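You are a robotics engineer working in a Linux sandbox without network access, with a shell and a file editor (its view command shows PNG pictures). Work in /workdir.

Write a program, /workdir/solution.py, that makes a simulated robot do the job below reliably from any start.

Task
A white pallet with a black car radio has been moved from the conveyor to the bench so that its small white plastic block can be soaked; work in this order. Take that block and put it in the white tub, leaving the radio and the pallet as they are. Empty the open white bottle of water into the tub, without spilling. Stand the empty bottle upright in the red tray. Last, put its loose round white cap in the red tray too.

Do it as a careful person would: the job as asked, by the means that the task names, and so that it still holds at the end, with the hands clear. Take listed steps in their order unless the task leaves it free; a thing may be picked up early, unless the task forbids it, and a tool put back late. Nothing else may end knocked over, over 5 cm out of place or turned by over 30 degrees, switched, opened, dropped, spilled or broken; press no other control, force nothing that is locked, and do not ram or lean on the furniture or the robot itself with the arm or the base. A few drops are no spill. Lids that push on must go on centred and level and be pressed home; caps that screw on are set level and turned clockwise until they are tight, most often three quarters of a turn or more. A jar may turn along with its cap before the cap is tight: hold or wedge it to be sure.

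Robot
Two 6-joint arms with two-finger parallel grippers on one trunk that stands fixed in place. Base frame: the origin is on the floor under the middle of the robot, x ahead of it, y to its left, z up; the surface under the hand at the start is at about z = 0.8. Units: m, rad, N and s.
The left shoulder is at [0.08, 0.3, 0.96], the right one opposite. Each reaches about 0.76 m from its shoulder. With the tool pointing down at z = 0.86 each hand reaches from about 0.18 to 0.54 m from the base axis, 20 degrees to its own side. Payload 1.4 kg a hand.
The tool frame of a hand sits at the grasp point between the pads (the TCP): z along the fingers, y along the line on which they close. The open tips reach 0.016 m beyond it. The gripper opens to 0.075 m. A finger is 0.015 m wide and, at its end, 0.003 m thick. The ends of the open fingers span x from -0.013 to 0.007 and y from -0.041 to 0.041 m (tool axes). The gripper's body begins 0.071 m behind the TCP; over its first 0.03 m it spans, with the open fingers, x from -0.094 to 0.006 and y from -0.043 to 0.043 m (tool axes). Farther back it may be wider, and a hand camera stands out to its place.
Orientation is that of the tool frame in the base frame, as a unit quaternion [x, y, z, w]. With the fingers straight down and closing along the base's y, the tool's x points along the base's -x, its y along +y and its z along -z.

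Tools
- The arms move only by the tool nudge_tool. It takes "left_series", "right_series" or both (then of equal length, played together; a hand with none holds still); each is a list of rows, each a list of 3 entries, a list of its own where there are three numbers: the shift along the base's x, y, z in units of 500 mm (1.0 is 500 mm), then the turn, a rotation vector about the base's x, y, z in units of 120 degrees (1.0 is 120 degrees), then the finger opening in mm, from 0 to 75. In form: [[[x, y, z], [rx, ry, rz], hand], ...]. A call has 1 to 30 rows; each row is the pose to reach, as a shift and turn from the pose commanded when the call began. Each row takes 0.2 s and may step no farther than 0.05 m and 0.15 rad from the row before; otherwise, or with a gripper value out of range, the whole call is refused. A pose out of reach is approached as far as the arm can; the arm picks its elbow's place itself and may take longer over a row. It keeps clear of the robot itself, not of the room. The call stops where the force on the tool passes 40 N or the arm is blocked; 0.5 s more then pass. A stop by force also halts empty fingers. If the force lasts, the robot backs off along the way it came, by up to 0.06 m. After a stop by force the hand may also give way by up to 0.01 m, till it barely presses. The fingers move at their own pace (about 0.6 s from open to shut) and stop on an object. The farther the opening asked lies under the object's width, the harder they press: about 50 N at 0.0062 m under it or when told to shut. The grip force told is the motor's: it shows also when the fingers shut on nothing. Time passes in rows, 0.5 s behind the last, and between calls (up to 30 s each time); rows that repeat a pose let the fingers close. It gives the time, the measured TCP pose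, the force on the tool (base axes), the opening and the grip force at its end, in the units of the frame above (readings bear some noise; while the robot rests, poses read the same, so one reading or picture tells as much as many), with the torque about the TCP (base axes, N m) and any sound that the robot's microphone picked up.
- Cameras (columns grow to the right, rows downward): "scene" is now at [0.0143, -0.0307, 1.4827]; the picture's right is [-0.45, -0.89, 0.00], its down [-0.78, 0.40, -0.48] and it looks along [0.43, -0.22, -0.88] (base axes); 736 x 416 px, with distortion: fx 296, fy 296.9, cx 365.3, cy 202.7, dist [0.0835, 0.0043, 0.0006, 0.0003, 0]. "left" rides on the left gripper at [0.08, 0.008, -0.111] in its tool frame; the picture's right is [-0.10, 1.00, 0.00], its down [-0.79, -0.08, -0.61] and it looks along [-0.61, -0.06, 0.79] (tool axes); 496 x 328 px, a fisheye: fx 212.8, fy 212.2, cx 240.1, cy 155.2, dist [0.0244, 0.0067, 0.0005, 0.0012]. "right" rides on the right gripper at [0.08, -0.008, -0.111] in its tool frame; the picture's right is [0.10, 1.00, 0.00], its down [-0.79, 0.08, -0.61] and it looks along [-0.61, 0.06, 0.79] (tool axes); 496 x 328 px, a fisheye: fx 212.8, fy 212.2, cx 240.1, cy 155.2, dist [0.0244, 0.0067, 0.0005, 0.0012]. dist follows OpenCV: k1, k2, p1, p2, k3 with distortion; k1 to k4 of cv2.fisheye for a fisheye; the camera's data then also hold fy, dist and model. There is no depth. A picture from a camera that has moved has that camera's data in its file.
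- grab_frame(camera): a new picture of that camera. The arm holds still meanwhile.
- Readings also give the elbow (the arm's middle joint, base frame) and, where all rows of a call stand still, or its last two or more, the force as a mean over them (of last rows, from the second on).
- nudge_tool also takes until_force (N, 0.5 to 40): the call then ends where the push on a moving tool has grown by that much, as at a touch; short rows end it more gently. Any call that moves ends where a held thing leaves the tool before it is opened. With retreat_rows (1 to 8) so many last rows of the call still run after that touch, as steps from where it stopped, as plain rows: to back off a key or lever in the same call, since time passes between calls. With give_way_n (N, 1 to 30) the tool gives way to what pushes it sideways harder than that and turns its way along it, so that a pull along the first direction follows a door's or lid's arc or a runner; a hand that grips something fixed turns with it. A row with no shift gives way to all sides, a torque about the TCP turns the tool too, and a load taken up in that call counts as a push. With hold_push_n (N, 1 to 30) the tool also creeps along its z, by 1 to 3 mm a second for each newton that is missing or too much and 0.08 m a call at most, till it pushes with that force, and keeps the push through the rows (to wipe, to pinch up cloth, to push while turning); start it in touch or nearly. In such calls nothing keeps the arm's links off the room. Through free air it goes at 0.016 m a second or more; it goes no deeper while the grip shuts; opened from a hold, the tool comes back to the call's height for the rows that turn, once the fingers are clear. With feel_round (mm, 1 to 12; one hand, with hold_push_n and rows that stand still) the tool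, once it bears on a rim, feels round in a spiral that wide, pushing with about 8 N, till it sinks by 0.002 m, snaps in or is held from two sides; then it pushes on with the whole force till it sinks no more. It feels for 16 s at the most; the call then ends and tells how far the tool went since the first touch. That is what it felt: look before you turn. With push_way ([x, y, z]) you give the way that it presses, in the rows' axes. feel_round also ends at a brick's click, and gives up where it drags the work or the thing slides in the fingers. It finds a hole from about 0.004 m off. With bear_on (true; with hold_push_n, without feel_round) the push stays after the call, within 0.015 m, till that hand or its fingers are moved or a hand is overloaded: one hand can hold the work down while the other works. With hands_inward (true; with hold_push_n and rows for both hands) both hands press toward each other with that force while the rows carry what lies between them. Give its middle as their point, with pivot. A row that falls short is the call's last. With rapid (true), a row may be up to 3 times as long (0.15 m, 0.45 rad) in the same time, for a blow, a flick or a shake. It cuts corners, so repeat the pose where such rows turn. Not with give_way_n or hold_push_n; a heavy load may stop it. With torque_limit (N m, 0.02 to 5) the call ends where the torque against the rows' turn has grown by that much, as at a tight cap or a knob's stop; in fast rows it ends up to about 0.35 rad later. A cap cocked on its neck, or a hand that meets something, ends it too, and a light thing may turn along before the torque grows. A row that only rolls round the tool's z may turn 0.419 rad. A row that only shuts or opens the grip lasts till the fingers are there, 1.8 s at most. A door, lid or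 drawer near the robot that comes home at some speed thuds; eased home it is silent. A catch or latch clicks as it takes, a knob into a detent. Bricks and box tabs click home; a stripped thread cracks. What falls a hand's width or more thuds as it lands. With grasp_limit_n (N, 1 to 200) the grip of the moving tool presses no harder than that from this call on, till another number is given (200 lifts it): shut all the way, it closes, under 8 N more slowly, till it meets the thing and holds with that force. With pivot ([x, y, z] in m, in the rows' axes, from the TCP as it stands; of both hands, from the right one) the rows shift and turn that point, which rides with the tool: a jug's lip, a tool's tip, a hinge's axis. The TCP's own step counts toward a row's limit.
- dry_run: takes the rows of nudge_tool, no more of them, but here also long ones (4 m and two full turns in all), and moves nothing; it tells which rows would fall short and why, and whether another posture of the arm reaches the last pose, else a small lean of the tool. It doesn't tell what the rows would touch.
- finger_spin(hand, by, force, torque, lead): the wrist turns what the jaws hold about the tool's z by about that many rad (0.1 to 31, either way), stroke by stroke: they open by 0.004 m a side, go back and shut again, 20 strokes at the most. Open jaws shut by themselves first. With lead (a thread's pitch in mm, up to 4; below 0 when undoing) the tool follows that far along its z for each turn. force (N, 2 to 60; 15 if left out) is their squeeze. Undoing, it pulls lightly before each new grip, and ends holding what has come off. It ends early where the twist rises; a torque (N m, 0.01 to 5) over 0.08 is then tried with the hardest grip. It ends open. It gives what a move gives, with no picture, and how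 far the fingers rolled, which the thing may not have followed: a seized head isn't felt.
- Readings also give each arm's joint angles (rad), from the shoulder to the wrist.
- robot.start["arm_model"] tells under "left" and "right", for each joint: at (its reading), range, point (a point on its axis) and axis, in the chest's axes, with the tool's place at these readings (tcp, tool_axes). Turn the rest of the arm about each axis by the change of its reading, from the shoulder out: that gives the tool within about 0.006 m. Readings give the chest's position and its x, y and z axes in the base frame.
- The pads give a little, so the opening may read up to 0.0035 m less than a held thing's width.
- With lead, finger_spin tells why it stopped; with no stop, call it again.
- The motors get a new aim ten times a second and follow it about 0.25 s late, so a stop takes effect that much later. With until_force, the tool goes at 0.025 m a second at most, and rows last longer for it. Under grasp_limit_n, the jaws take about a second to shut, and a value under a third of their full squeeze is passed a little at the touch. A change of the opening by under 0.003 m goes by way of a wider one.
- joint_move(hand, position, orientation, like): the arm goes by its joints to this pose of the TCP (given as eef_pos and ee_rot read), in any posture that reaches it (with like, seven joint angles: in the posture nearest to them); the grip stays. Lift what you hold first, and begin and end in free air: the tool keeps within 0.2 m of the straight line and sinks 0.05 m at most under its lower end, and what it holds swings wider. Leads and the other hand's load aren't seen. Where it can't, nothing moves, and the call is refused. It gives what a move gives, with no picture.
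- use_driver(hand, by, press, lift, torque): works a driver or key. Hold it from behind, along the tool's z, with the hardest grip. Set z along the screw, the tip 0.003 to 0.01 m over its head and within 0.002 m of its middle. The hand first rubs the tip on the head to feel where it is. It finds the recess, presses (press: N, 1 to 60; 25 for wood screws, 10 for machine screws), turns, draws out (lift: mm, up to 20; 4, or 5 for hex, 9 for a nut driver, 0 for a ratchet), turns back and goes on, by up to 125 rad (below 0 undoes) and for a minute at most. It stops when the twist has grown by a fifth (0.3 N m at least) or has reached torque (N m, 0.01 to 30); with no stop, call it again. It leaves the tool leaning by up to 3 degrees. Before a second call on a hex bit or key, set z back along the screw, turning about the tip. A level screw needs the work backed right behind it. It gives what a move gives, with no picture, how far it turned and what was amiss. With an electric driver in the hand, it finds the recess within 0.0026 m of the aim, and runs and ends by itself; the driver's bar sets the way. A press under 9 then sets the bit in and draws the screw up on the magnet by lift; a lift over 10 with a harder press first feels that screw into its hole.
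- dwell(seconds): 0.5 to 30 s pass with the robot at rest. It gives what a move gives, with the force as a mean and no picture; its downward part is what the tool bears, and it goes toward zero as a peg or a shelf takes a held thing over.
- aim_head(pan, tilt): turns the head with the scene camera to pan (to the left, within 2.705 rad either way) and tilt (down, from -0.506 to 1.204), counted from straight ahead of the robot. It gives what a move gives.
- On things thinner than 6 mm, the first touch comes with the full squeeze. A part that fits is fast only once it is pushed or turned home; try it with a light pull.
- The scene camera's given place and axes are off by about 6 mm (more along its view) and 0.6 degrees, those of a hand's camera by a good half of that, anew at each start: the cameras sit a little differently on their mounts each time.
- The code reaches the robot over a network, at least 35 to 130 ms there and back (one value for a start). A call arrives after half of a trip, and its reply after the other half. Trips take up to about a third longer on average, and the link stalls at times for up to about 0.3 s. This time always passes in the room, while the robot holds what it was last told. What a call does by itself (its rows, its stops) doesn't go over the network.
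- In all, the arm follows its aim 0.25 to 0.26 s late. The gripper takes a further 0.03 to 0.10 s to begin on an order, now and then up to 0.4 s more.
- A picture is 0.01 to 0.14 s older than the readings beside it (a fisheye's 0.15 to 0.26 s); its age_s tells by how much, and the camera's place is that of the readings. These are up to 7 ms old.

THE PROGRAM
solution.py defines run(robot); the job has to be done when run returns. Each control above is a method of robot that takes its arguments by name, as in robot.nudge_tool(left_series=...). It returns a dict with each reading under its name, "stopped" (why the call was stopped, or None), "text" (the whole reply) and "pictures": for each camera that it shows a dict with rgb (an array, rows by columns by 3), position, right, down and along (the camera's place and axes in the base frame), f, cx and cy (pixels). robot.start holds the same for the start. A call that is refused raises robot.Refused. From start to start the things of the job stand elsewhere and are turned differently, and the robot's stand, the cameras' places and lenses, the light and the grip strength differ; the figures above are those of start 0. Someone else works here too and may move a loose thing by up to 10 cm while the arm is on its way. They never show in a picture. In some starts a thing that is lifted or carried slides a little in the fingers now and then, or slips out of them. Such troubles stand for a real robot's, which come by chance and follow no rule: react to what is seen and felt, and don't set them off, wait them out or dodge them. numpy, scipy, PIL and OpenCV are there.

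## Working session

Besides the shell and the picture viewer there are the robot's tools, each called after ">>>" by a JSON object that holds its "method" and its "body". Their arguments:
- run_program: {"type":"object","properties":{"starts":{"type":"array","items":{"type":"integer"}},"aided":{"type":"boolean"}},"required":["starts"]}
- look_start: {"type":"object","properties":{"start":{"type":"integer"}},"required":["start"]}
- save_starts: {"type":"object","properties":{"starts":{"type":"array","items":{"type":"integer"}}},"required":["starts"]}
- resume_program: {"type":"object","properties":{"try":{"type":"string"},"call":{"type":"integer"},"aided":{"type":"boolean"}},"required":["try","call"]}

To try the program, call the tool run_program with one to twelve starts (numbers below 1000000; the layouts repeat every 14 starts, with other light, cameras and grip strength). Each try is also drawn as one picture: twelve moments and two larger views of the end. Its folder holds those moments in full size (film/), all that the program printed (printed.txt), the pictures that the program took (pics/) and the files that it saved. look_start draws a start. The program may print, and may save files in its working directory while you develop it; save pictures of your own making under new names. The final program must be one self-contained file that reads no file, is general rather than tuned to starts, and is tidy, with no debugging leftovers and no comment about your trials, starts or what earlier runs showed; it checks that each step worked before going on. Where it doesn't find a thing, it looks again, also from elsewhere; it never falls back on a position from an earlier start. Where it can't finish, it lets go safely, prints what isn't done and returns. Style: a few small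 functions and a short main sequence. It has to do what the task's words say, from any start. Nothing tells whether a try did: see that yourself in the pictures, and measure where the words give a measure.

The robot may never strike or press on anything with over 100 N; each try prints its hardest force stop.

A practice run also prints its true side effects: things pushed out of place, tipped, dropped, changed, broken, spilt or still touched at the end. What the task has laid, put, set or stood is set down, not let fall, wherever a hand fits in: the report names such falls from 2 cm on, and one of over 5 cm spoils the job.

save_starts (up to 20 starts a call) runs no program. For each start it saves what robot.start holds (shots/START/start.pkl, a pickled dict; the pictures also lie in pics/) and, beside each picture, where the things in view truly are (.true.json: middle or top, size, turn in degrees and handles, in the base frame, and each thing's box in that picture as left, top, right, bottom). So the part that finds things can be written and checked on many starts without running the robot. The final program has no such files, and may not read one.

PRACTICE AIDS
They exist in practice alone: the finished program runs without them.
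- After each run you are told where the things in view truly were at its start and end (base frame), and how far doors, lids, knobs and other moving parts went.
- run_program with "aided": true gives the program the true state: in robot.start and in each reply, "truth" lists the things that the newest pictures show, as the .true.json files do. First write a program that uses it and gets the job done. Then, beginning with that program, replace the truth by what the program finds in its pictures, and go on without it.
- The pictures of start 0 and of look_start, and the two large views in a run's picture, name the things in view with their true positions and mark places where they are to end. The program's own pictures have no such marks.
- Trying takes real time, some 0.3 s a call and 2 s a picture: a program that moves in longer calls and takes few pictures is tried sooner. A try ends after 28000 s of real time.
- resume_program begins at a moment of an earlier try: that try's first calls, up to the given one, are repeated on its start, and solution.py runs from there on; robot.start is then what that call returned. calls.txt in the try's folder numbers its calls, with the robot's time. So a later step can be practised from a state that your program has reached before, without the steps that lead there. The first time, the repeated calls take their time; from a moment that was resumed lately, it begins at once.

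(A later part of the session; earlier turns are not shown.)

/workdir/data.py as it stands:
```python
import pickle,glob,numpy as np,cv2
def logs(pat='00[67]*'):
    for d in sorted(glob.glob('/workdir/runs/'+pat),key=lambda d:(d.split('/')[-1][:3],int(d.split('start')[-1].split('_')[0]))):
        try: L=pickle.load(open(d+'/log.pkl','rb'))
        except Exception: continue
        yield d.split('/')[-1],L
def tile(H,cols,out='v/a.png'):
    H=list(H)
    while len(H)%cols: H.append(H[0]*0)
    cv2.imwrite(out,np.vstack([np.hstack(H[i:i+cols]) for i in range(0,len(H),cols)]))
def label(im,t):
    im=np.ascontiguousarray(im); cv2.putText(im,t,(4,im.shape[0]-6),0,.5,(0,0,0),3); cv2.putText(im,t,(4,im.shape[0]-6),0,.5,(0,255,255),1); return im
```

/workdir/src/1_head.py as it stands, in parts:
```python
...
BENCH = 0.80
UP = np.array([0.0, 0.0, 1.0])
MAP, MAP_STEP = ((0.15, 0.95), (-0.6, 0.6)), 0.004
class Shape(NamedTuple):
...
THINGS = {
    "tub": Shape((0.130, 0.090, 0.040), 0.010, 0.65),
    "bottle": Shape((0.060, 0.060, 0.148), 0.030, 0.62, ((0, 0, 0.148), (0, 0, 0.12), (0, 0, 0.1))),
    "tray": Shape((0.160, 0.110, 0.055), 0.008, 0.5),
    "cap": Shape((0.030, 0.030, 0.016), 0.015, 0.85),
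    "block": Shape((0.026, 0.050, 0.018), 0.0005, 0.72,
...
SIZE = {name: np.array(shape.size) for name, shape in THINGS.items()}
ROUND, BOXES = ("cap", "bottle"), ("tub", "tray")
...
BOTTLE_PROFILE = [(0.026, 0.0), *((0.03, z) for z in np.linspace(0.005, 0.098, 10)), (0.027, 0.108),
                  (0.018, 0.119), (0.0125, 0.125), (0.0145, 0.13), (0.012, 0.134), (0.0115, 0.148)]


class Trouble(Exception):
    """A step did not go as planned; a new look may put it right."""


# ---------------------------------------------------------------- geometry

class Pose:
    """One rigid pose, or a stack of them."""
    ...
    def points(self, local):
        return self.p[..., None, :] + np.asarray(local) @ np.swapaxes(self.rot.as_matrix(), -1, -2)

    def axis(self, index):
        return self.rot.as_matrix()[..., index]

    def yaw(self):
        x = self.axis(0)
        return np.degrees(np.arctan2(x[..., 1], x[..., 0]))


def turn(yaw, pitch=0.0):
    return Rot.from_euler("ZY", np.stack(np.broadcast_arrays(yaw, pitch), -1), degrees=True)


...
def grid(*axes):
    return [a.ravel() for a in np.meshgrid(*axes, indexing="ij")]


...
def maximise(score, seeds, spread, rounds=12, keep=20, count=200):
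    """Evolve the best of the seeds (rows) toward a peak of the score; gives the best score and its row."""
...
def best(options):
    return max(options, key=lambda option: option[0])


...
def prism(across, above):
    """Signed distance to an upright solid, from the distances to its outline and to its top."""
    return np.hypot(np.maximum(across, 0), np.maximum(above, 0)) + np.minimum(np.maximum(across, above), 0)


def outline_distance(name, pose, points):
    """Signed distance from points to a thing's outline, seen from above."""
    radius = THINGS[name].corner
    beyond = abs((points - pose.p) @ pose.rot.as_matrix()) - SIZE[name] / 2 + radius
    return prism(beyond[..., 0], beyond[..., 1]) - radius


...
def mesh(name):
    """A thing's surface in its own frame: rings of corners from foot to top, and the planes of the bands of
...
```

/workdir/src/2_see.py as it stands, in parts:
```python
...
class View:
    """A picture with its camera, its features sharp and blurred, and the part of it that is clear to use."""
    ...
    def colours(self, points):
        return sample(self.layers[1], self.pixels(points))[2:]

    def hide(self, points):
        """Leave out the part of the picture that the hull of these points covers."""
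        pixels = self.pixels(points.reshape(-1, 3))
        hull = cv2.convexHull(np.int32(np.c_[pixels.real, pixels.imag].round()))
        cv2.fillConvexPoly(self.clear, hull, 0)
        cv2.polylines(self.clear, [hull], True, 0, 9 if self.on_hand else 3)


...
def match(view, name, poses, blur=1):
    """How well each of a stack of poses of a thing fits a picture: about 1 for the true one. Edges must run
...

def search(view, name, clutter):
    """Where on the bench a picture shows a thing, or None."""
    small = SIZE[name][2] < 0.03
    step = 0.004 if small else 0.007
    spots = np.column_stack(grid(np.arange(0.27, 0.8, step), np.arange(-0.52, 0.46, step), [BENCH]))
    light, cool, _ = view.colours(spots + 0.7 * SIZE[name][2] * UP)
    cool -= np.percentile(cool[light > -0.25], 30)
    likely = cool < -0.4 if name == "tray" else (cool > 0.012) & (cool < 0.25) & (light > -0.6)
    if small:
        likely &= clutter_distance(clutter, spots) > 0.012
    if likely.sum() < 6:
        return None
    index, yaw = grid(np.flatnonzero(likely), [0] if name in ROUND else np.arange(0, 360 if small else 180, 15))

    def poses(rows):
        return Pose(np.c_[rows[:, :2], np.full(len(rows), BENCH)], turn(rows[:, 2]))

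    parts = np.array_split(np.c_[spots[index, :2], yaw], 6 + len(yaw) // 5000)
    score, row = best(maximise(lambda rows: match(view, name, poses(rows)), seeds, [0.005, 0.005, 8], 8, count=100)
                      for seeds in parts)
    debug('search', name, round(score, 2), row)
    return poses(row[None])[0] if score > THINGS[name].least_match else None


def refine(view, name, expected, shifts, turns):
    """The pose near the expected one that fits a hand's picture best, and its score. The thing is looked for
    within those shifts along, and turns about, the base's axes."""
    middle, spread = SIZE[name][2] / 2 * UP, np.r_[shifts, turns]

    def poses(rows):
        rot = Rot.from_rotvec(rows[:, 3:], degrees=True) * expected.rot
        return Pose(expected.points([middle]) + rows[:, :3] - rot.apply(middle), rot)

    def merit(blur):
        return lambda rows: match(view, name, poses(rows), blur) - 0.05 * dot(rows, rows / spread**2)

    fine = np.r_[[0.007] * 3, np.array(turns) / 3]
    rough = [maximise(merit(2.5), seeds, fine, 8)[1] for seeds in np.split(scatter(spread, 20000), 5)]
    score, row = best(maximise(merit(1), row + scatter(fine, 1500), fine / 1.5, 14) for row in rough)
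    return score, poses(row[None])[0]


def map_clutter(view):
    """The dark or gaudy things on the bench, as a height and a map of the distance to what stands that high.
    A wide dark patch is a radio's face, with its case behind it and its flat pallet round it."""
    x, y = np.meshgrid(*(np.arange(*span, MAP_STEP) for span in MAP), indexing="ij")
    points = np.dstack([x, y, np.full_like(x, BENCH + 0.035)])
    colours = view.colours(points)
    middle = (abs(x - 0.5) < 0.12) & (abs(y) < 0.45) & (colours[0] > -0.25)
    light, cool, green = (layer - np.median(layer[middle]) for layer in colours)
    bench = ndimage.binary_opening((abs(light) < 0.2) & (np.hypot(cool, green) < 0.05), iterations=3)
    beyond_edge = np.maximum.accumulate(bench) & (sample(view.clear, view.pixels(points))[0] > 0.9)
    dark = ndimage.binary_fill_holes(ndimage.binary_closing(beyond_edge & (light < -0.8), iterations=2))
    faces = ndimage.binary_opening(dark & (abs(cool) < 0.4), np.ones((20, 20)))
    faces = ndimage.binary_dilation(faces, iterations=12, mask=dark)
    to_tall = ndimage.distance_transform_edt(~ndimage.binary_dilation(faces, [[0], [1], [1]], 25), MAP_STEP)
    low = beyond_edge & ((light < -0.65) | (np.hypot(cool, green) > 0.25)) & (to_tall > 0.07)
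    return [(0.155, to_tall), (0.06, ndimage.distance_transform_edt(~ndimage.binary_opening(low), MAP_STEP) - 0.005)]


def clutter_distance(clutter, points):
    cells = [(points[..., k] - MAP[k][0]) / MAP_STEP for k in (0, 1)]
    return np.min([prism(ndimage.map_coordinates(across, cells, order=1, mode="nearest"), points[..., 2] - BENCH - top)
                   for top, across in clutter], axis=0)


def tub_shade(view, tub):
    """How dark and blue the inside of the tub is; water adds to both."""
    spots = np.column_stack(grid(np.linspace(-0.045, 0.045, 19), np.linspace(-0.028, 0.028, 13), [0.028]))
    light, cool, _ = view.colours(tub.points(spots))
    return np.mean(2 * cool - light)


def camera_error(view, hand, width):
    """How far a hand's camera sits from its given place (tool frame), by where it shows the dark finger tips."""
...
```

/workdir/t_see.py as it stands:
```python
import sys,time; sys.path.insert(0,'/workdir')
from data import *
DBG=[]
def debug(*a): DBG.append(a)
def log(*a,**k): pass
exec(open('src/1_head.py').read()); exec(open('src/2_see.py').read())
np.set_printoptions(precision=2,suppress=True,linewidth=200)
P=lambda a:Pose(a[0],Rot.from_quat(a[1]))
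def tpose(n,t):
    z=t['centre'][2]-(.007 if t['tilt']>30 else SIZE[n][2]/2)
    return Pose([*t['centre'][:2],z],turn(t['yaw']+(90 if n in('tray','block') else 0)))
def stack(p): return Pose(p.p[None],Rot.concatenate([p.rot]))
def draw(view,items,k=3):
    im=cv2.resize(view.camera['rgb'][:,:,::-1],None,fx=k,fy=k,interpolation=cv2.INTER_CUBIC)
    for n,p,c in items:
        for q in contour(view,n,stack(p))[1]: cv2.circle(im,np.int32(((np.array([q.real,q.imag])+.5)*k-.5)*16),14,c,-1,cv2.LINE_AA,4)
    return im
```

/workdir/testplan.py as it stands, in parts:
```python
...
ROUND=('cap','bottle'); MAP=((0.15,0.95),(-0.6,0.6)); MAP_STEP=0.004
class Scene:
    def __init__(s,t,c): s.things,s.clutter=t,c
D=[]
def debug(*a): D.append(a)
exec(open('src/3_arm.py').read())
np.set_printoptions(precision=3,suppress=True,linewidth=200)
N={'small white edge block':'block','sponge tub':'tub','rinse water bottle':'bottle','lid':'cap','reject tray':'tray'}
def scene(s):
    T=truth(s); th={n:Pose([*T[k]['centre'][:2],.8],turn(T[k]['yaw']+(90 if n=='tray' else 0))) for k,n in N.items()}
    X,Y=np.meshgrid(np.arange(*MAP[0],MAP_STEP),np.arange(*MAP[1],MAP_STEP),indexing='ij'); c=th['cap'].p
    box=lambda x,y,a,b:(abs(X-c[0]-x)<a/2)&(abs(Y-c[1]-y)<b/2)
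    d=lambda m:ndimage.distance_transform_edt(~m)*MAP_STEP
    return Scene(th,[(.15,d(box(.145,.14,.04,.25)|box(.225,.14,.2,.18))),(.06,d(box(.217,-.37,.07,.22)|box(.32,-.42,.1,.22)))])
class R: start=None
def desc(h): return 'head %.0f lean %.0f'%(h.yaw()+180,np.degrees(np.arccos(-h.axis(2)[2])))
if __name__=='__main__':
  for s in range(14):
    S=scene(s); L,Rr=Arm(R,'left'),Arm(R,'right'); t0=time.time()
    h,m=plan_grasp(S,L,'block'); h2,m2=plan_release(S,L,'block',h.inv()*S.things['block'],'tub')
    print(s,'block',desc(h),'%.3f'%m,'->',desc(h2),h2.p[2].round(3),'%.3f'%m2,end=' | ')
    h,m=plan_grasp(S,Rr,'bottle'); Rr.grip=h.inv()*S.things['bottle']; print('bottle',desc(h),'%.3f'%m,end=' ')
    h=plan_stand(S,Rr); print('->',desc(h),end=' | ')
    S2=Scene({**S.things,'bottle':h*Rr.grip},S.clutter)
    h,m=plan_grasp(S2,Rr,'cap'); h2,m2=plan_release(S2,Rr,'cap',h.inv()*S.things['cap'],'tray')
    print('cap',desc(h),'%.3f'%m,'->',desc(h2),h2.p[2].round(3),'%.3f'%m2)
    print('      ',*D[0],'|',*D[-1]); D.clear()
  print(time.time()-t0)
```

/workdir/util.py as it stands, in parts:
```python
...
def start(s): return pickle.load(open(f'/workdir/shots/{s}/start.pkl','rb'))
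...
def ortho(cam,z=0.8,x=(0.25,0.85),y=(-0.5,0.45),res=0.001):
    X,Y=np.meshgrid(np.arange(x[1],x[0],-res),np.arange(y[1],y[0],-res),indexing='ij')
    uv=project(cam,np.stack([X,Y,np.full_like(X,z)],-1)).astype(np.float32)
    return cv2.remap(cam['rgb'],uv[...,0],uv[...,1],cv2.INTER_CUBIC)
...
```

View /workdir/runs/007_start11/film.png

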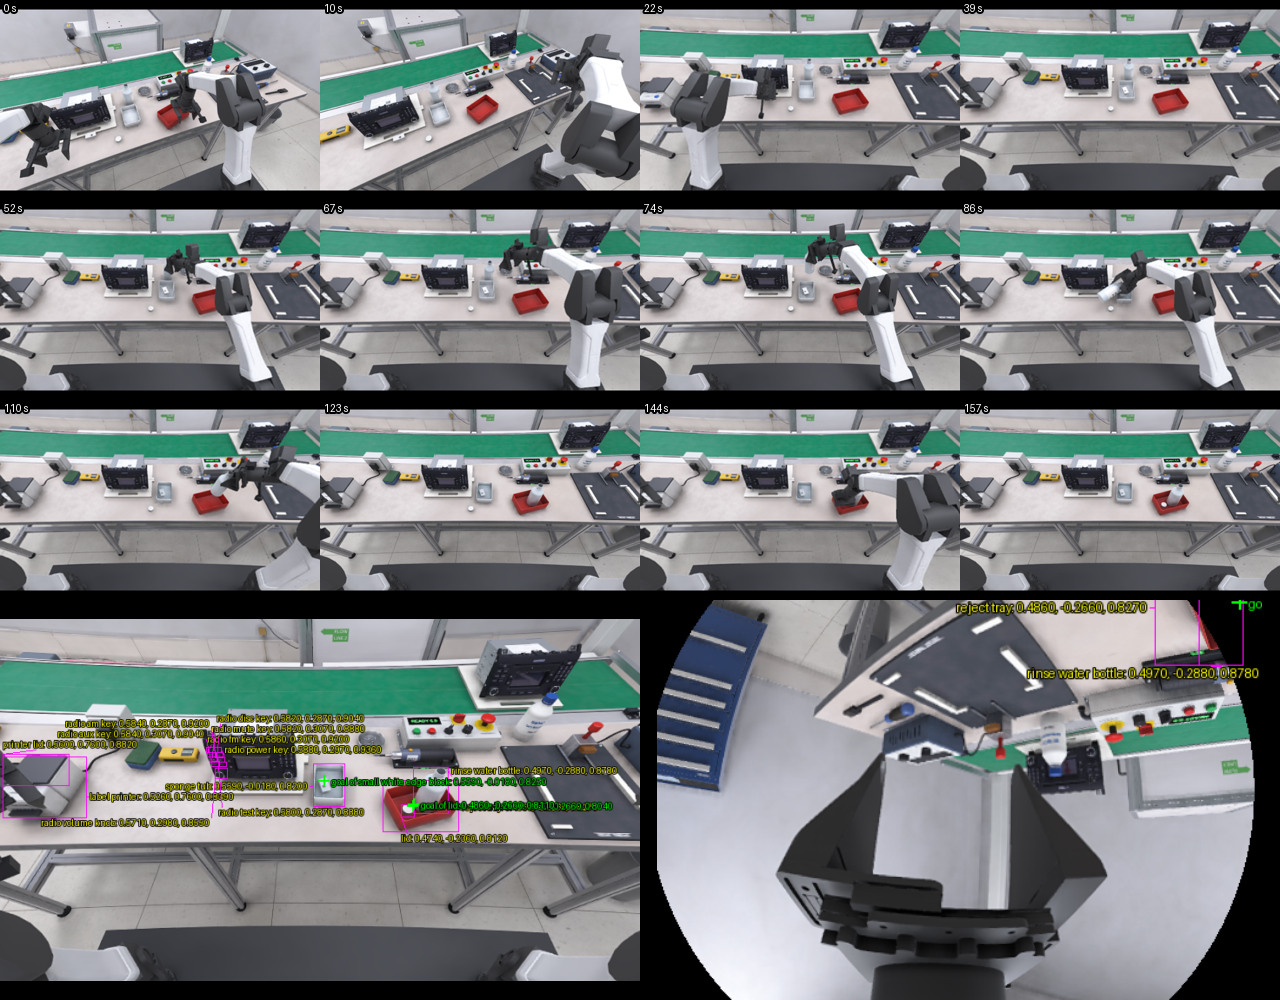

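```bash
cd /workdir; python3 - <<'E'
from data import *
for n,L in logs('007_start11'):
    print([(i,l['tag'],l['name'],round(l['clock'])) for i,l in enumerate(L)])
E
head -c 1500 runs/007_start11/calls.txt
```

```text
[(0, 'survey2', None, 8), (1, 'survey2', None, 10), (2, 'survey', None, 11), (3, 'sight', 'block', 16), (4, 'sight', 'block', 18), (5, 'final', 'block', 20), (6, 'held', 'block', 23), (7, 'sight', 'tub', 28), (8, 'held', 'block', 30), (9, 'released', None, 32), (10, 'retreated', None, 33), (11, 'survey', None, 40), (12, 'sight', 'bottle', 46), (13, 'sight', 'bottle', 48), (14, 'sight', 'bottle', 49), (15, 'final', 'bottle', 50), (16, 'survey', None, 61), (17, 'sight', 'bottle', 67), (18, 'sight', 'bottle', 68), (19, 'sight', 'bottle', 69), (20, 'final', 'bottle', 70), (21, 'held', 'bottle', 74), (22, 'liftscene', None, 74), (23, 'sight', 'tub', 80), (24, 'pourscene', None, 80), (25, 'pouring', 'bottle', 88), (26, 'pouring', 'bottle', 96), (27, 'held', 'bottle', 105), (28, 'sight', 'tray', 111), (29, 'standscene', None, 111), (30, 'held', 'bottle', 114), (31, 'released', None, 115), (32, 'retreated', None, 117), (33, 'survey', None, 123), (34, 'sight', 'cap', 130), (35, 'sight', 'cap', 131), (36, 'final', 'cap', 132), (37, 'held', 'cap', 137), (38, 'sight', 'tray', 142), (39, 'held', 'cap', 145), (40, 'released', None, 146), (41, 'retreated', None, 148), (42, 'survey', None, 157)]
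1 3.4 s nudge_tool
2 6.7 s nudge_tool
3 8.3 s aim_head
4 8.3 s grab_frame
5 10.0 s aim_head
6 10.0 s grab_frame
7 11.4 s aim_head
8 11.4 s grab_frame
9 15.6 s nudge_tool
10 16.4 s nudge_tool
11 16.4 s grab_frame
12 17.6 s nudge_tool
13 17.6 s grab_frame
14 19.0 s nudge_tool
15 19.7 s nudge_tool
16 19.8 s grab_frame
17 21.7 s nudge_tool
18 23.1 s nudge_tool
19 23.1 s grab_frame
20 27.4 s nudge_tool
21 28.2 s nudge_tool
22 28.2 s grab_frame
23 30.2 s nudge_tool
24 30.2 s grab_frame
25 31.6 s nudge_tool
26 31.6 s grab_frame
27 33.4 s nudge_tool
28 33.4 s grab_frame
29 39.4 s nudge_tool
30 40.5 s aim_head
31 40.5 s grab_frame
32 45.5 s nudge_tool
33 46.2 s nudge_tool
34 46.3 s grab_frame
35 47.6 s nudge_tool
36 47.7 s grab_frame
37 48.7 s nudge_tool
38 48.7 s grab_frame
39 49.9 s nudge_tool
40 49.9 s grab_frame
41 51.7 s nudge_tool
42 54.1 s nudge_tool
43 60.0 s nudge_tool
44 61.1 s aim_head
45 61.1 s grab_frame
46 65.9 s nudge_tool
47 66.7 s nudge_tool
48 66.7 s grab_frame
49 68.2 s nudge_tool
50 68.2 s grab_frame
51 69.2 s nudge_tool
52 69.2 s grab_frame
53 70.4 s nudge_tool
54 70.4 s grab_frame
55 72.2 s nudge_tool
56 73.9 s nudge_tool
57 74.0 s grab_frame
58 74.2 s grab_frame
59 78.2 s nudge_tool
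60 78.9 s nudge_tool
61 79.9 s nudge_tool
62 79.9 s grab_frame
63 80.0 s grab_frame
64 82.5 s nudge_tool
65 84.7 s nudge_tool
66 86.4 s nudge_tool
67 88.0 s nudge_tool
68 88.0 s grab_frame
69 89.6 s nudge_tool
70 91.2 s nudge_tool
71 93.0 s nudge_tool
72 94.8 s nudge_tool
73 96.5 s n
```

```bash
cd /workdir; cat > t_cam.py <<'E'
exec(open('t_see.py').read())
from util import start
for s in range(20):
    st=start(s); line=f'{s:2} '
    for side in ('left','right'):
        h=Pose(st[side+'_eef_pos'],Rot.from_quat(st[side+'_ee_rot'])); t0=time.time()
        e=camera_error(View(st['pictures'][side]),h,st[side+'_width']); line+=f'{side} {DBG[-1][1]:.2f} {DBG[-1][2]} '
    print(line, round(time.time()-t0,2))
print(st.keys(), st['pictures']['left'].keys())
E
OMP_NUM_THREADS=1 python3 t_cam.py
```

```text
 0 left 1.21 [ 0.86 -2.8  -1.07] right 0.79 [-2.08 -0.32  2.11]  0.04
 1 left 1.36 [-5.42  0.15  0.9 ] right 0.69 [-1.3  -0.91 -0.97]  0.04
 2 left 1.14 [-1.18 -0.59  2.8 ] right 0.83 [ 4.81 -2.67 -6.92]  0.04
 3 left 1.32 [ 0.95 -1.47  1.3 ] right 0.83 [ 1.17  3.05 -0.02]  0.04
 4 left 1.14 [-1.18 -2.7   3.37] right 0.84 [ 3.58 -0.36 -3.21]  0.04
 5 left 1.14 [-2.26 -0.26  0.17] right 1.04 [ 0.96 -1.68 -2.52]  0.04
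 6 left 1.27 [ 2.95 -0.78  2.8 ] right 1.15 [ 2.85 -0.74  3.61]  0.04
 7 left 1.20 [ 1.49 -2.65  1.38] right 0.89 [-3.69 -0.05  6.36]  0.04
 8 left 1.25 [-0.45  1.57  3.04] right 0.71 [-2.44  2.61  1.99]  0.04
 9 left 1.27 [ 0.41  1.81 -3.13] right 0.55 [0.06 0.13 1.14]  0.04
10 left 1.26 [-1.51 -0.82  4.38] right 0.77 [-1.09 -0.25  0.35]  0.04
11 left 1.17 [ 5.02 -2.1   0.99] right 0.65 [-0.81  0.4   1.21]  0.04
12 left 1.16 [ 0.56 -0.24  1.76] right 1.01 [-1.83  0.64  2.42]  0.04
13 left 1.22 [ 4.81  1.56 -3.79] right 0.79 [-0.84  1.73  1.27]  0.04
14 left 1.21 [-4.23 -1.15  5.69] right 0.72 [-3.34  1.26  5.33]  0.04
15 left 1.26 [-2.42  1.6   4.99] right 0.65 [ 3.22 -2.14 -3.14]  0.04
16 left 1.10 [-0.53  4.14  2.72] right 0.81 [ 1.38  0.93 -0.69]  0.04
17 left 1.28 [-0.71 -2.33 -3.18] right 0.74 [-2.47  1.98  2.74]  0.04
18 left 1.23 [ 1.43 -4.19  0.33] right 0.82 [-5.41  0.47  2.47]  0.04
19 left 1.23 [ 0.9  -2.14  0.23] right 1.09 [-0.78  4.81  3.62]  0.04
dict_keys(['stopped', 'text', 'clock', 'left_eef_pos', 'left_ee_rot', 'left_contact_force', 'left_torque', 'left_width', 'left_gripper_force', 'left_joint angles', 'left_elbow', 'right_eef_pos', 'right_ee_rot', 'right_contact_force', 'right_torque', 'right_width', 'right_gripper_force', 'right_joint angles', 'right_elbow', 'chest position', 'chest axes', 'head pan, tilt', 'pictures', 'arm_model']) dict_keys(['position', 'right', 'down', 'along', 'f', 'cx', 'cy', 'fy', 'dist', 'model', 'age_s', 'rgb'])
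```

```bash
cd /workdir; cat > t_cam2.py <<'E'
exec(open('t_see.py').read())
from util import start
for n,L in logs():
    s=int(n.split('start')[1]); st=start(s)
    for side in ('left','right'):
        h=Pose(st[side+'_eef_pos'],Rot.from_quat(st[side+'_ee_rot']))
        camera_error(View(st['pictures'][side]),h,st[side+'_width']); line=f'{s:2} {side:5} {DBG[-1][1]:.2f} {DBG[-1][2].round(1)} |'
        for l in L:
            if l['side']==side and l['tag']=='sight' and l['name'] in('cap','block'):
                camera_error(View(l['pic']),P(l['hand']),l['width']); line+=f' {DBG[-1][1]:.2f} {DBG[-1][2].round(1)}'
        print(line)
E
OMP_NUM_THREADS=1 python3 t_cam2.py
```

```text
 0 left  1.21 [ 0.9 -2.8 -1.1] | 0.35 [ -7.4   8.1 -12.1] 0.31 [ 0.8  7.2 14.8] 0.73 [ 0.9 -2.2 -1. ] 0.70 [ 1.5 -2.7 -1. ] 0.43 [  6.6   1.4 -13.9] 0.76 [ 0.7 -2.8 -0.9]
 0 right 0.79 [-2.1 -0.3  2.1] |
 1 left  1.36 [-5.4  0.2  0.9] | 0.24 [-6.3  2.7  2.9] 0.20 [-11.    2.3  -5.3]
 1 right 0.69 [-1.3 -0.9 -1. ] | 0.74 [-1.2 -0.8 -1.8] 1.10 [-0.3 -0.9 -2.5]
 2 left  1.14 [-1.2 -0.6  2.8] | 0.15 [11.5 -3.  -0.4] 0.32 [-1.  13.1 -5.4]
 2 right 0.83 [ 4.8 -2.7 -6.9] | 1.12 [ 5.4 -3.1 -7.6] 1.20 [ 5.6 -4.2 -7.8]
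 3 left  1.32 [ 0.9 -1.5  1.3] | 0.27 [ 4.4 -8.3  9.6] 0.39 [-17.5   8.5  25.5]
 3 right 0.83 [ 1.2  3.  -0. ] | 0.74 [ 0.8  2.6 -0.3] 1.01 [ 1.4  3.4 -1. ]
 4 left  1.14 [-1.2 -2.7  3.4] | 0.26 [-2.8  1.9 11.4] 0.29 [ 14.7   6.7 -24.1]
 4 right 0.84 [ 3.6 -0.4 -3.2] | 1.27 [ 3.3 -1.7 -2.4] 1.16 [ 3.2 -2.1 -2.4]
 5 left  1.14 [-2.3 -0.3  0.2] | 0.32 [-8.6 14.7  0.2] 0.53 [-1.2 -0.6  1.4]
 5 right 1.04 [ 1.  -1.7 -2.5] | 1.13 [-0.6 -1.7 -1.9] 1.10 [-0.2 -2.9 -2.2]
 6 left  1.27 [ 3.  -0.8  2.8] | 0.36 [-22.4   4.6  -2.4] 0.37 [-4.3 14.9  0.8]
 6 right 1.15 [ 2.9 -0.7  3.6] | 1.21 [ 1.9 -0.6  4.2] 1.21 [ 2.4 -1.   4.1]
 7 left  1.20 [ 1.5 -2.7  1.4] | 0.28 [-0.5  4.3 11.7] 0.40 [-3.4 10.5  5.5]
 7 right 0.89 [-3.7 -0.   6.4] | 0.88 [-3.6 -0.2  5.4] 0.98 [-3.8  0.1  5.9]
 8 left  1.25 [-0.4  1.6  3. ] | 0.26 [16.7  2.   6.3] 0.31 [ -0.8  -2.2 -11.1]
 8 right 0.71 [-2.4  2.6  2. ] | 0.81 [-3.4  3.3  3.1] 1.15 [-2.3  2.5  2. ]
 9 left  1.27 [ 0.4  1.8 -3.1] | 0.20 [-6.6  7.1  9.9] 0.37 [-1.2 19.  -9.6] 0.74 [  9.8  -0.7 -17.2] 0.53 [ 0.5  2.1 -2.3]
 9 right 0.55 [0.1 0.1 1.1] | 0.90 [-1.2 -0.   3.1] 1.16 [-0.8  0.3  1.8]
10 left  1.26 [-1.5 -0.8  4.4] | 0.34 [-6.7  4.8 23.4] 0.21 [ 2.3  0.  -9.8]
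10 right 0.77 [-1.1 -0.2  0.3] | 1.23 [-1.8 -0.6  0.8] 1.26 [-1.9 -0.7  1.2]
11 left  1.17 [ 5.  -2.1  1. ] | 0.33 [-6.3 10.  -1.2] 0.53 [ 4.8 -2.2 -0.1]
11 right 0.65 [-0.8  0.4  1.2] | 0.75 [-1.3  0.2  1.3] 0.99 [-1.2  0.4  0.7]
12 left  1.16 [ 0.6 -0.2  1.8] | 0.39 [-11.2  10.5 -14.5] 0.28 [-1.6  9.6  8.6]
12 right 1.01 [-1.8  0.6  2.4] | 0.87 [-2.   1.   3.3] 1.11 [-1.7  0.9  2.2]
```

```bash
cd /workdir; python3 - <<'E'
import re
h=open('src/1_head.py').read()
h=h.replace('Shape((0.060, 0.060, 0.148), 0.030, 0.62,','Shape((0.060, 0.060, 0.148), 0.030, 0.55,')
h=h.replace('''(0.012, 0.134), (0.0115, 0.148)]
''','''(0.012, 0.134), (0.0115, 0.148)]
POUR_TILTS = np.array([55, 68, 78, 85, 92, 99, 106, 114, 122, 130.0])

# In the tool frame: the spot of the pads that takes flat things, the camera, and the hull of a shut finger.
PINCH, CAMERA = np.array([-0.001, 0.0, 0.008]), np.array([0.08, 0.0, -0.111])
FINGER = np.array([(-0.013, 0, 0.018), (0.007, 0, 0.018), (0.007, 0.005, 0.018), (0.007, 0, -0.06),
                   (0.007, 0.032, -0.05), (-0.07, 0, -0.05), (-0.02, 0, 0)])
''')
h=h.replace('''        return np.degrees(np.arctan2(x[..., 1], x[..., 0]))
''','''        return np.degrees(np.arctan2(x[..., 1], x[..., 0]))

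    def lean(self):
        """The angle of its z from straight down."""
        return np.degrees(np.arccos(np.clip(-self.axis(2)[..., 2], -1, 1)))
''')
h+='''

class Scene:
    """What stands on the bench, as last seen, and what has been done to it."""

    def __init__(self):
        self.things, self.clutter = {}, []
        self.offset = np.zeros(3)           # where a hand is on this map, less where its readings put it
        self.set_down, self.pours = set(), 0
        self.shade, self.dry_shade = None, None

    def inside(self, name, box):
        return name in self.things and outline_distance(box, self.things[box], self.things[name].p) < 0

    def free_space(self, points, skip=(), soft=None):
        """Distance from points to the bench and what stands on it; the soft thing may be come closer to."""
        height = points[..., 2] - BENCH
        gaps, cells = [height + 0.012], [(points[..., k] - MAP[k][0]) / MAP_STEP for k in (0, 1)]
        for top, across in self.clutter:
            gaps.append(prism(ndimage.map_coordinates(across, cells, order=1, mode="nearest"), height - top))
        for name in self.things.keys() - set(skip):
            across, above = outline_distance(name, self.things[name], points), height - SIZE[name][2]
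            if name == "bottle":
                gap = np.minimum(prism(across, above + 0.035), prism(across + 0.013, above))
            else:
                gap = prism(abs(across + 0.002) - 0.002 if name in BOXES else across, above)
            gaps.append(gap + 0.007 * (name == soft))
        return np.min(gaps, axis=0)
'''
open('src/1_head.py','w').write(h)

s=open('src/2_see.py').read()
a=s.index('def search('); b=s.index('def refine(')
s=s[:a]+'''def search(view, name, scene):
    """Where on the bench a picture shows a thing, in a place that nothing else takes up; or None."""
    small = SIZE[name][2] < 0.03
    step = 0.004 if small else 0.007
    spots = np.column_stack(grid(np.arange(0.25, 0.8, step), np.arange(-0.52, 0.46, step), [BENCH]))
    light, cool, _ = view.colours(spots + 0.7 * SIZE[name][2] * UP)
    cool -= np.percentile(cool[light > -0.25], 30)
    likely = cool < -0.4 if name == "tray" else (cool > 0.012) & (cool < 0.25) & (light > -0.6)
    likely &= scene.free_space(spots + 0.005 * UP) > 0.006
    if likely.sum() < 6:
        return None
    index, yaw = grid(np.flatnonzero(likely), [0] if name in ROUND else np.arange(0, 360 if small else 180, 15))

    def poses(rows):
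        return Pose(np.c_[rows[:, :2], np.full(len(rows), BENCH)], turn(rows[:, 2]))

    def merit(rows):
        there = poses(rows)
        astray = (there.p < spots[0]).any(1) | (there.p > spots[-1]).any(1)
        return match(view, name, there) - astray - (scene.free_space(there.p + 0.005 * UP) < 0.006)

    parts = np.array_split(np.c_[spots[index, :2], yaw], 6 + len(yaw) // 5000)
    score, row = best(maximise(merit, seeds, [0.005, 0.005, 8], 8, count=100) for seeds in parts)
    debug('search', name, round(score, 2), row)
    return poses(row[None])[0] if score > THINGS[name].least_match else None


'''+s[b:]
a=s.index('def clutter_distance('); b=s.index('def tub_shade(')
s=s[:a]+s[b:]
s=s.replace('np.ones((20, 20))','np.ones((24, 40))')
open('src/2_see.py','w').write(s)
E
cat > t_glob.py <<'E'
exec(open('t_see.py').read())
from util import ortho
def work(a):
    n,k,l=a; v=View(l['pic']); line=f'{n[4:]:8}{k:2} '; S=Scene(); t0=time.time(); shade=0
    for name in THINGS:
        p=tpose(name,l['truth'][name])
        if name=='cap': S.clutter=map_clutter(v); v=View(l['pic']); v.hide(B)
        keep=v.clear.copy()
        v.hide(p.points(mesh(name)[0].reshape(-1,3)*[1,1,1]+np.array([[.02,.02,0],[-.02,.02,0],[.02,-.02,0],[-.02,-.02,0]])[:,None])) ; DBG.append((0,0,0,[0,0])); search(v,name,S); bad=DBG[-1]; v.clear=keep
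        q=search(v,name,S); g=DBG[-1]
        err=np.linalg.norm((np.array(g[3][:2])-p.p[:2]))
        line+=f'| {name[:3]} {g[2]:.2f}{"X" if err>.03 else " "}{bad[2]:.2f}'+(f'({bad[3][0]:.2f},{bad[3][1]:.2f})' if bad[2]>THINGS[name].least_match-.05 else ' '*6)
        if name=='block': line+=f' yaw {(g[3][2]-p.yaw()+180)%360-180:.0f}'
        q=q or p; S.things[name]=q
        if name=='tub': shade=tub_shade(v,q)
        if name=='bottle': B=q.points(mesh(name)[0])
        v.hide(q.points(mesh(name)[0]))
    im=ortho(l['pic'],.835,MAP[0],MAP[1],MAP_STEP)[:,:,::-1].copy()
    for (top,d),c in zip(S.clutter,((255,0,255),(0,255,255))):
        m=np.uint8(d<=0)[::-1,::-1].copy(); cv2.drawContours(im,cv2.findContours(m,cv2.RETR_LIST,cv2.CHAIN_APPROX_NONE)[0],-1,c,1)
    return line+f' shade {shade:.2f}',label(cv2.resize(im,None,fx=1.25,fy=1.25),n+f' {k}')
if __name__=='__main__':
    from multiprocessing import Pool
    jobs=[]
    for n,L in logs(sys.argv[1]):
        S=[l for l in L if l['tag']=='survey']
        jobs+=[(n,k,S[k]) for k in map(int,sys.argv[2:])]
    t0=time.time(); R=Pool(2).map(work,jobs)
    for r in R: print(r[0])
    tile([r[1] for r in R[::len(sys.argv)-2]],4)
    print(time.time()-t0)
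E
OMP_NUM_THREADS=1 python3 t_glob.py '00[67]*' 0 -3 -1
```

```text
start0   0 | tub 1.05 0.58      | bot 0.89 0.38      | tra 1.22 0.11      | cap 1.23 0.70      | blo 1.26 0.69(0.72,-0.24) yaw 0 shade 0.01
start0  -3 | tub 1.05 0.58      | bot 0.89 0.38      | tra 1.22 0.11      | cap 1.23 0.70      | blo 1.26 0.69(0.72,-0.24) yaw 0 shade 0.01
start0  -1 | tub 1.03 0.57      | bot 0.89 0.37      | tra 1.22 0.11      | cap 1.23 0.68      | blo 1.28 0.70(0.72,-0.24) yaw 1 shade 0.01
start1   0 | tub 1.09 0.56      | bot 0.85 0.40      | tra 1.07 0.14      | cap 1.22 0.86(0.61,0.45)| blo 1.17 0.66       yaw 1 shade 0.12
start1  -3 | tub 1.11 0.47      | bot 0.80 0.37      | tra 1.06 0.08      | cap 1.23 0.84(0.61,0.45)| blo 1.19 0.67(0.79,0.39) yaw -1 shade 0.22
start1  -1 | tub 1.09 0.46      | bot 0.62 0.38      | tra 0.63 0.06      | cap 0.96 0.84(0.61,0.45)| blo 1.20 0.71(0.50,0.01) yaw -0 shade 0.38
start2   0 | tub 1.05 0.49      | bot 0.97 0.37      | tra 1.32 0.20      | cap 1.20 0.65      | blo 1.12 0.68(0.42,0.03) yaw 1 shade -0.04
start2  -3 | tub 1.03 0.48      | bot 0.96 0.36      | tra 1.32 0.22      | cap 1.19 0.61      | blo 1.17 0.82(0.50,0.06) yaw -0 shade 0.06
start2  -1 | tub 0.98 0.45      | bot 0.82 0.38      | tra 0.54X0.22      | cap 1.34 0.65      | blo 1.19 0.73(0.50,0.05) yaw -3 shade 0.23
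start3   0 | tub 1.00 0.49      | bot 0.90 0.36      | tra 1.08 0.16      | cap 1.21 0.73      | blo 1.22 0.64       yaw -1 shade 0.05
start3  -3 | tub 0.99 0.46      | bot 0.89 0.46      | tra 1.08 0.17      | cap 1.20 0.61      | blo 1.06 0.84(0.55,-0.04) yaw 0 shade 0.17
start3  -1 | tub 0.97 0.44      | bot 0.93 0.37      | tra 1.03 0.16      | cap 1.07 0.59      | blo 1.10 0.83(0.55,-0.04) yaw 3 shade 0.34
start4   0 | tub 1.09 0.38      | bot 0.95 0.40      | tra 1.11 0.07      | cap 1.19 0.80(0.66,0.40)| blo 1.13 0.66       yaw 1 shade -0.05
start4  -3 | tub 1.07 0.39      | bot 0.94 0.37      | tra 1.12 0.08      | cap 1.21 0.79      | blo 1.15 0.78(0.50,-0.04) yaw 1 shade 0.06
start4  -1 | tub 1.03 0.35      | bot 0.81 0.38      | tra 1.08 0.08      | cap 1.30 0.80(0.66,0.40)| blo 1.15 0.77(0.46,-0.04) yaw 2 shade 0.21
start5   0 | tub 1.07 0.47      | bot 0.94 0.37      | tra 1.33 0.14      | cap 1.22 0.70      | blo 1.17 0.64       yaw -0 shade 0.01
start5  -3 | tub 1.06 0.49      | bot 0.94 0.36      | tra 1.33 0.17      | cap 1.22 0.70      | blo 0.68 0.73(0.52,-0.04) yaw 179 shade 0.15
start5  -1 | tub 1.01 0.36      | bot 0.93 0.37      | tra 1.30 0.15      | cap 1.26 0.70      | blo 0.68 0.73(0.56,-0.10) yaw -4 shade 0.30
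start6   0 | tub 1.11 0.40      | bot 0.84 0.42      | tra 1.22 0.15      | cap 1.21 0.67      | blo 1.16 0.67(0.43,-0.02) yaw -1 shade -0.13
start6  -3 | tub 1.08 0.40      | bot 0.85 0.36      | tra 1.21 0.15      | cap 1.20 0.65      | blo 1.18 0.82(0.50,-0.04) yaw -1 shade -0.04
start6  -1 | tub 1.09 0.36      | bot 0.81 0.42      | tra 1.20 0.09      | cap 1.30 0.69      | blo 1.19 0.87(0.50,-0.04) yaw -1 shade 0.15
start7   0 | tub 1.10 0.53      | bot 0.93 0.39      | tra 1.14 0.07      | cap 1.24 0.71      | blo 1.24 0.76(0.54,-0.01) yaw 0 shade 0.04
start7  -3 | tub 1.08 0.54      | bot 0.92 0.37      | tra 1.15 0.08      | cap 1.25 0.71      | blo 1.07 0.82(0.49,-0.04) yaw -2 shade 0.16
start7  -1 | tub 1.11 0.36      | bot 0.97 0.38      | tra 1.12 0.08      | cap 1.19 0.70      | blo 1.20 0.83(0.49,-0.04) yaw -2 shade 0.31
start8   0 | tub 1.12 0.56      | bot 0.98 0.42      | tra 1.24 0.17      | cap 1.18 0.68      | blo 1.26 0.68(0.79,0.12) yaw 0 shade -0.11
start8  -3 | tub 1.08 0.53      | bot 0.98 0.43      | tra 1.24 0.16      | cap 1.20 0.58      | blo 0.99 0.85(0.64,-0.02) yaw -1 shade 0.03
start8  -1 | tub 1.11 0.36      | bot 0.88 0.42      | tra 1.27 0.14      | cap 0.94 0.62      | blo 1.16 0.85(0.64,-0.02) yaw -1 shade 0.18
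start9   0 | tub 1.04 0.55      | bot 0.80 0.36      | tra 1.29 0.13      | cap 1.15 0.72      | blo 1.19 0.68(0.55,-0.18) yaw 0 shade -0.10
start9  -3 | tub 1.04 0.54      | bot 0.81 0.37      | tra 1.28 0.07      | cap 1.19 0.66      | blo 0.97 0.73(0.55,-0.07) yaw 1 shade -0.00
start9  -1 | tub 1.03 0.54      | bot 0.82 0.35      | tra 1.20 0.06      | cap 1.23 0.67      | blo 1.03 0.70(0.54,-0.07) yaw 1 shade 0.13
start10  0 | tub 1.12 0.45      | bot 0.78 0.44      | tra 1.17 0.17      | cap 1.16 0.68      | blo 1.12 0.67(0.49,0.05) yaw 0 shade 0.06
start10 -3 | tub 1.12 0.44      | bot 0.78 0.44      | tra 1.17 0.16      | cap 1.16 0.68      | blo 1.35 0.82(0.49,0.05) yaw 1 shade 0.15
start10 -1 | tub 1.15 0.42      | bot 0.81 0.45      | tra 1.18 0.16      | cap 1.33 0.68      | blo 1.22 0.79(0.49,0.05) yaw -0 shade 0.34
start11  0 | tub 1.07 0.42      | bot 0.87 0.39      | tra 0.98 0.18      | cap 1.21 0.64      | blo 1.15 0.71(0.55,-0.01) yaw 1 shade 0.03
start11 -3 | tub 1.04 0.38      | bot 1.00 0.41      | tra 0.97 0.17      | cap 1.22 0.67      | blo 1.06 0.74(0.61,0.03) yaw -1 shade 0.16
start11 -1 | tub 0.96 0.41      | bot 0.99 0.39      | tra 0.62 0.20      | cap 1.20 0.67      | blo 1.13 0.76(0.54,-0.06) yaw -1 shade 0.30
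start12  0 | tub 1.10 0.43      | bot 0.81 0.41      | tra 1.28 0.09      | cap 1.21 0.61      | blo 1.15 0.67(0.55,-0.08) yaw 0 shade -0.07
start12 -3 | tub 1.08 0.41      | bot 0.80 0.41      | tra 1.28 0.13      | cap 1.20 0.65      | blo 1.08 0.86(0.55,-0.02) yaw -2 shade 0.03
start12 -1 | tub 1.03 0.39      | bot 0.79 0.41      | tra 1.19 0.09      | cap 1.23 0.61      | blo 1.23 0.80(0.47,-0.02) yaw -1 shade 0.19
314.11652851104736
```

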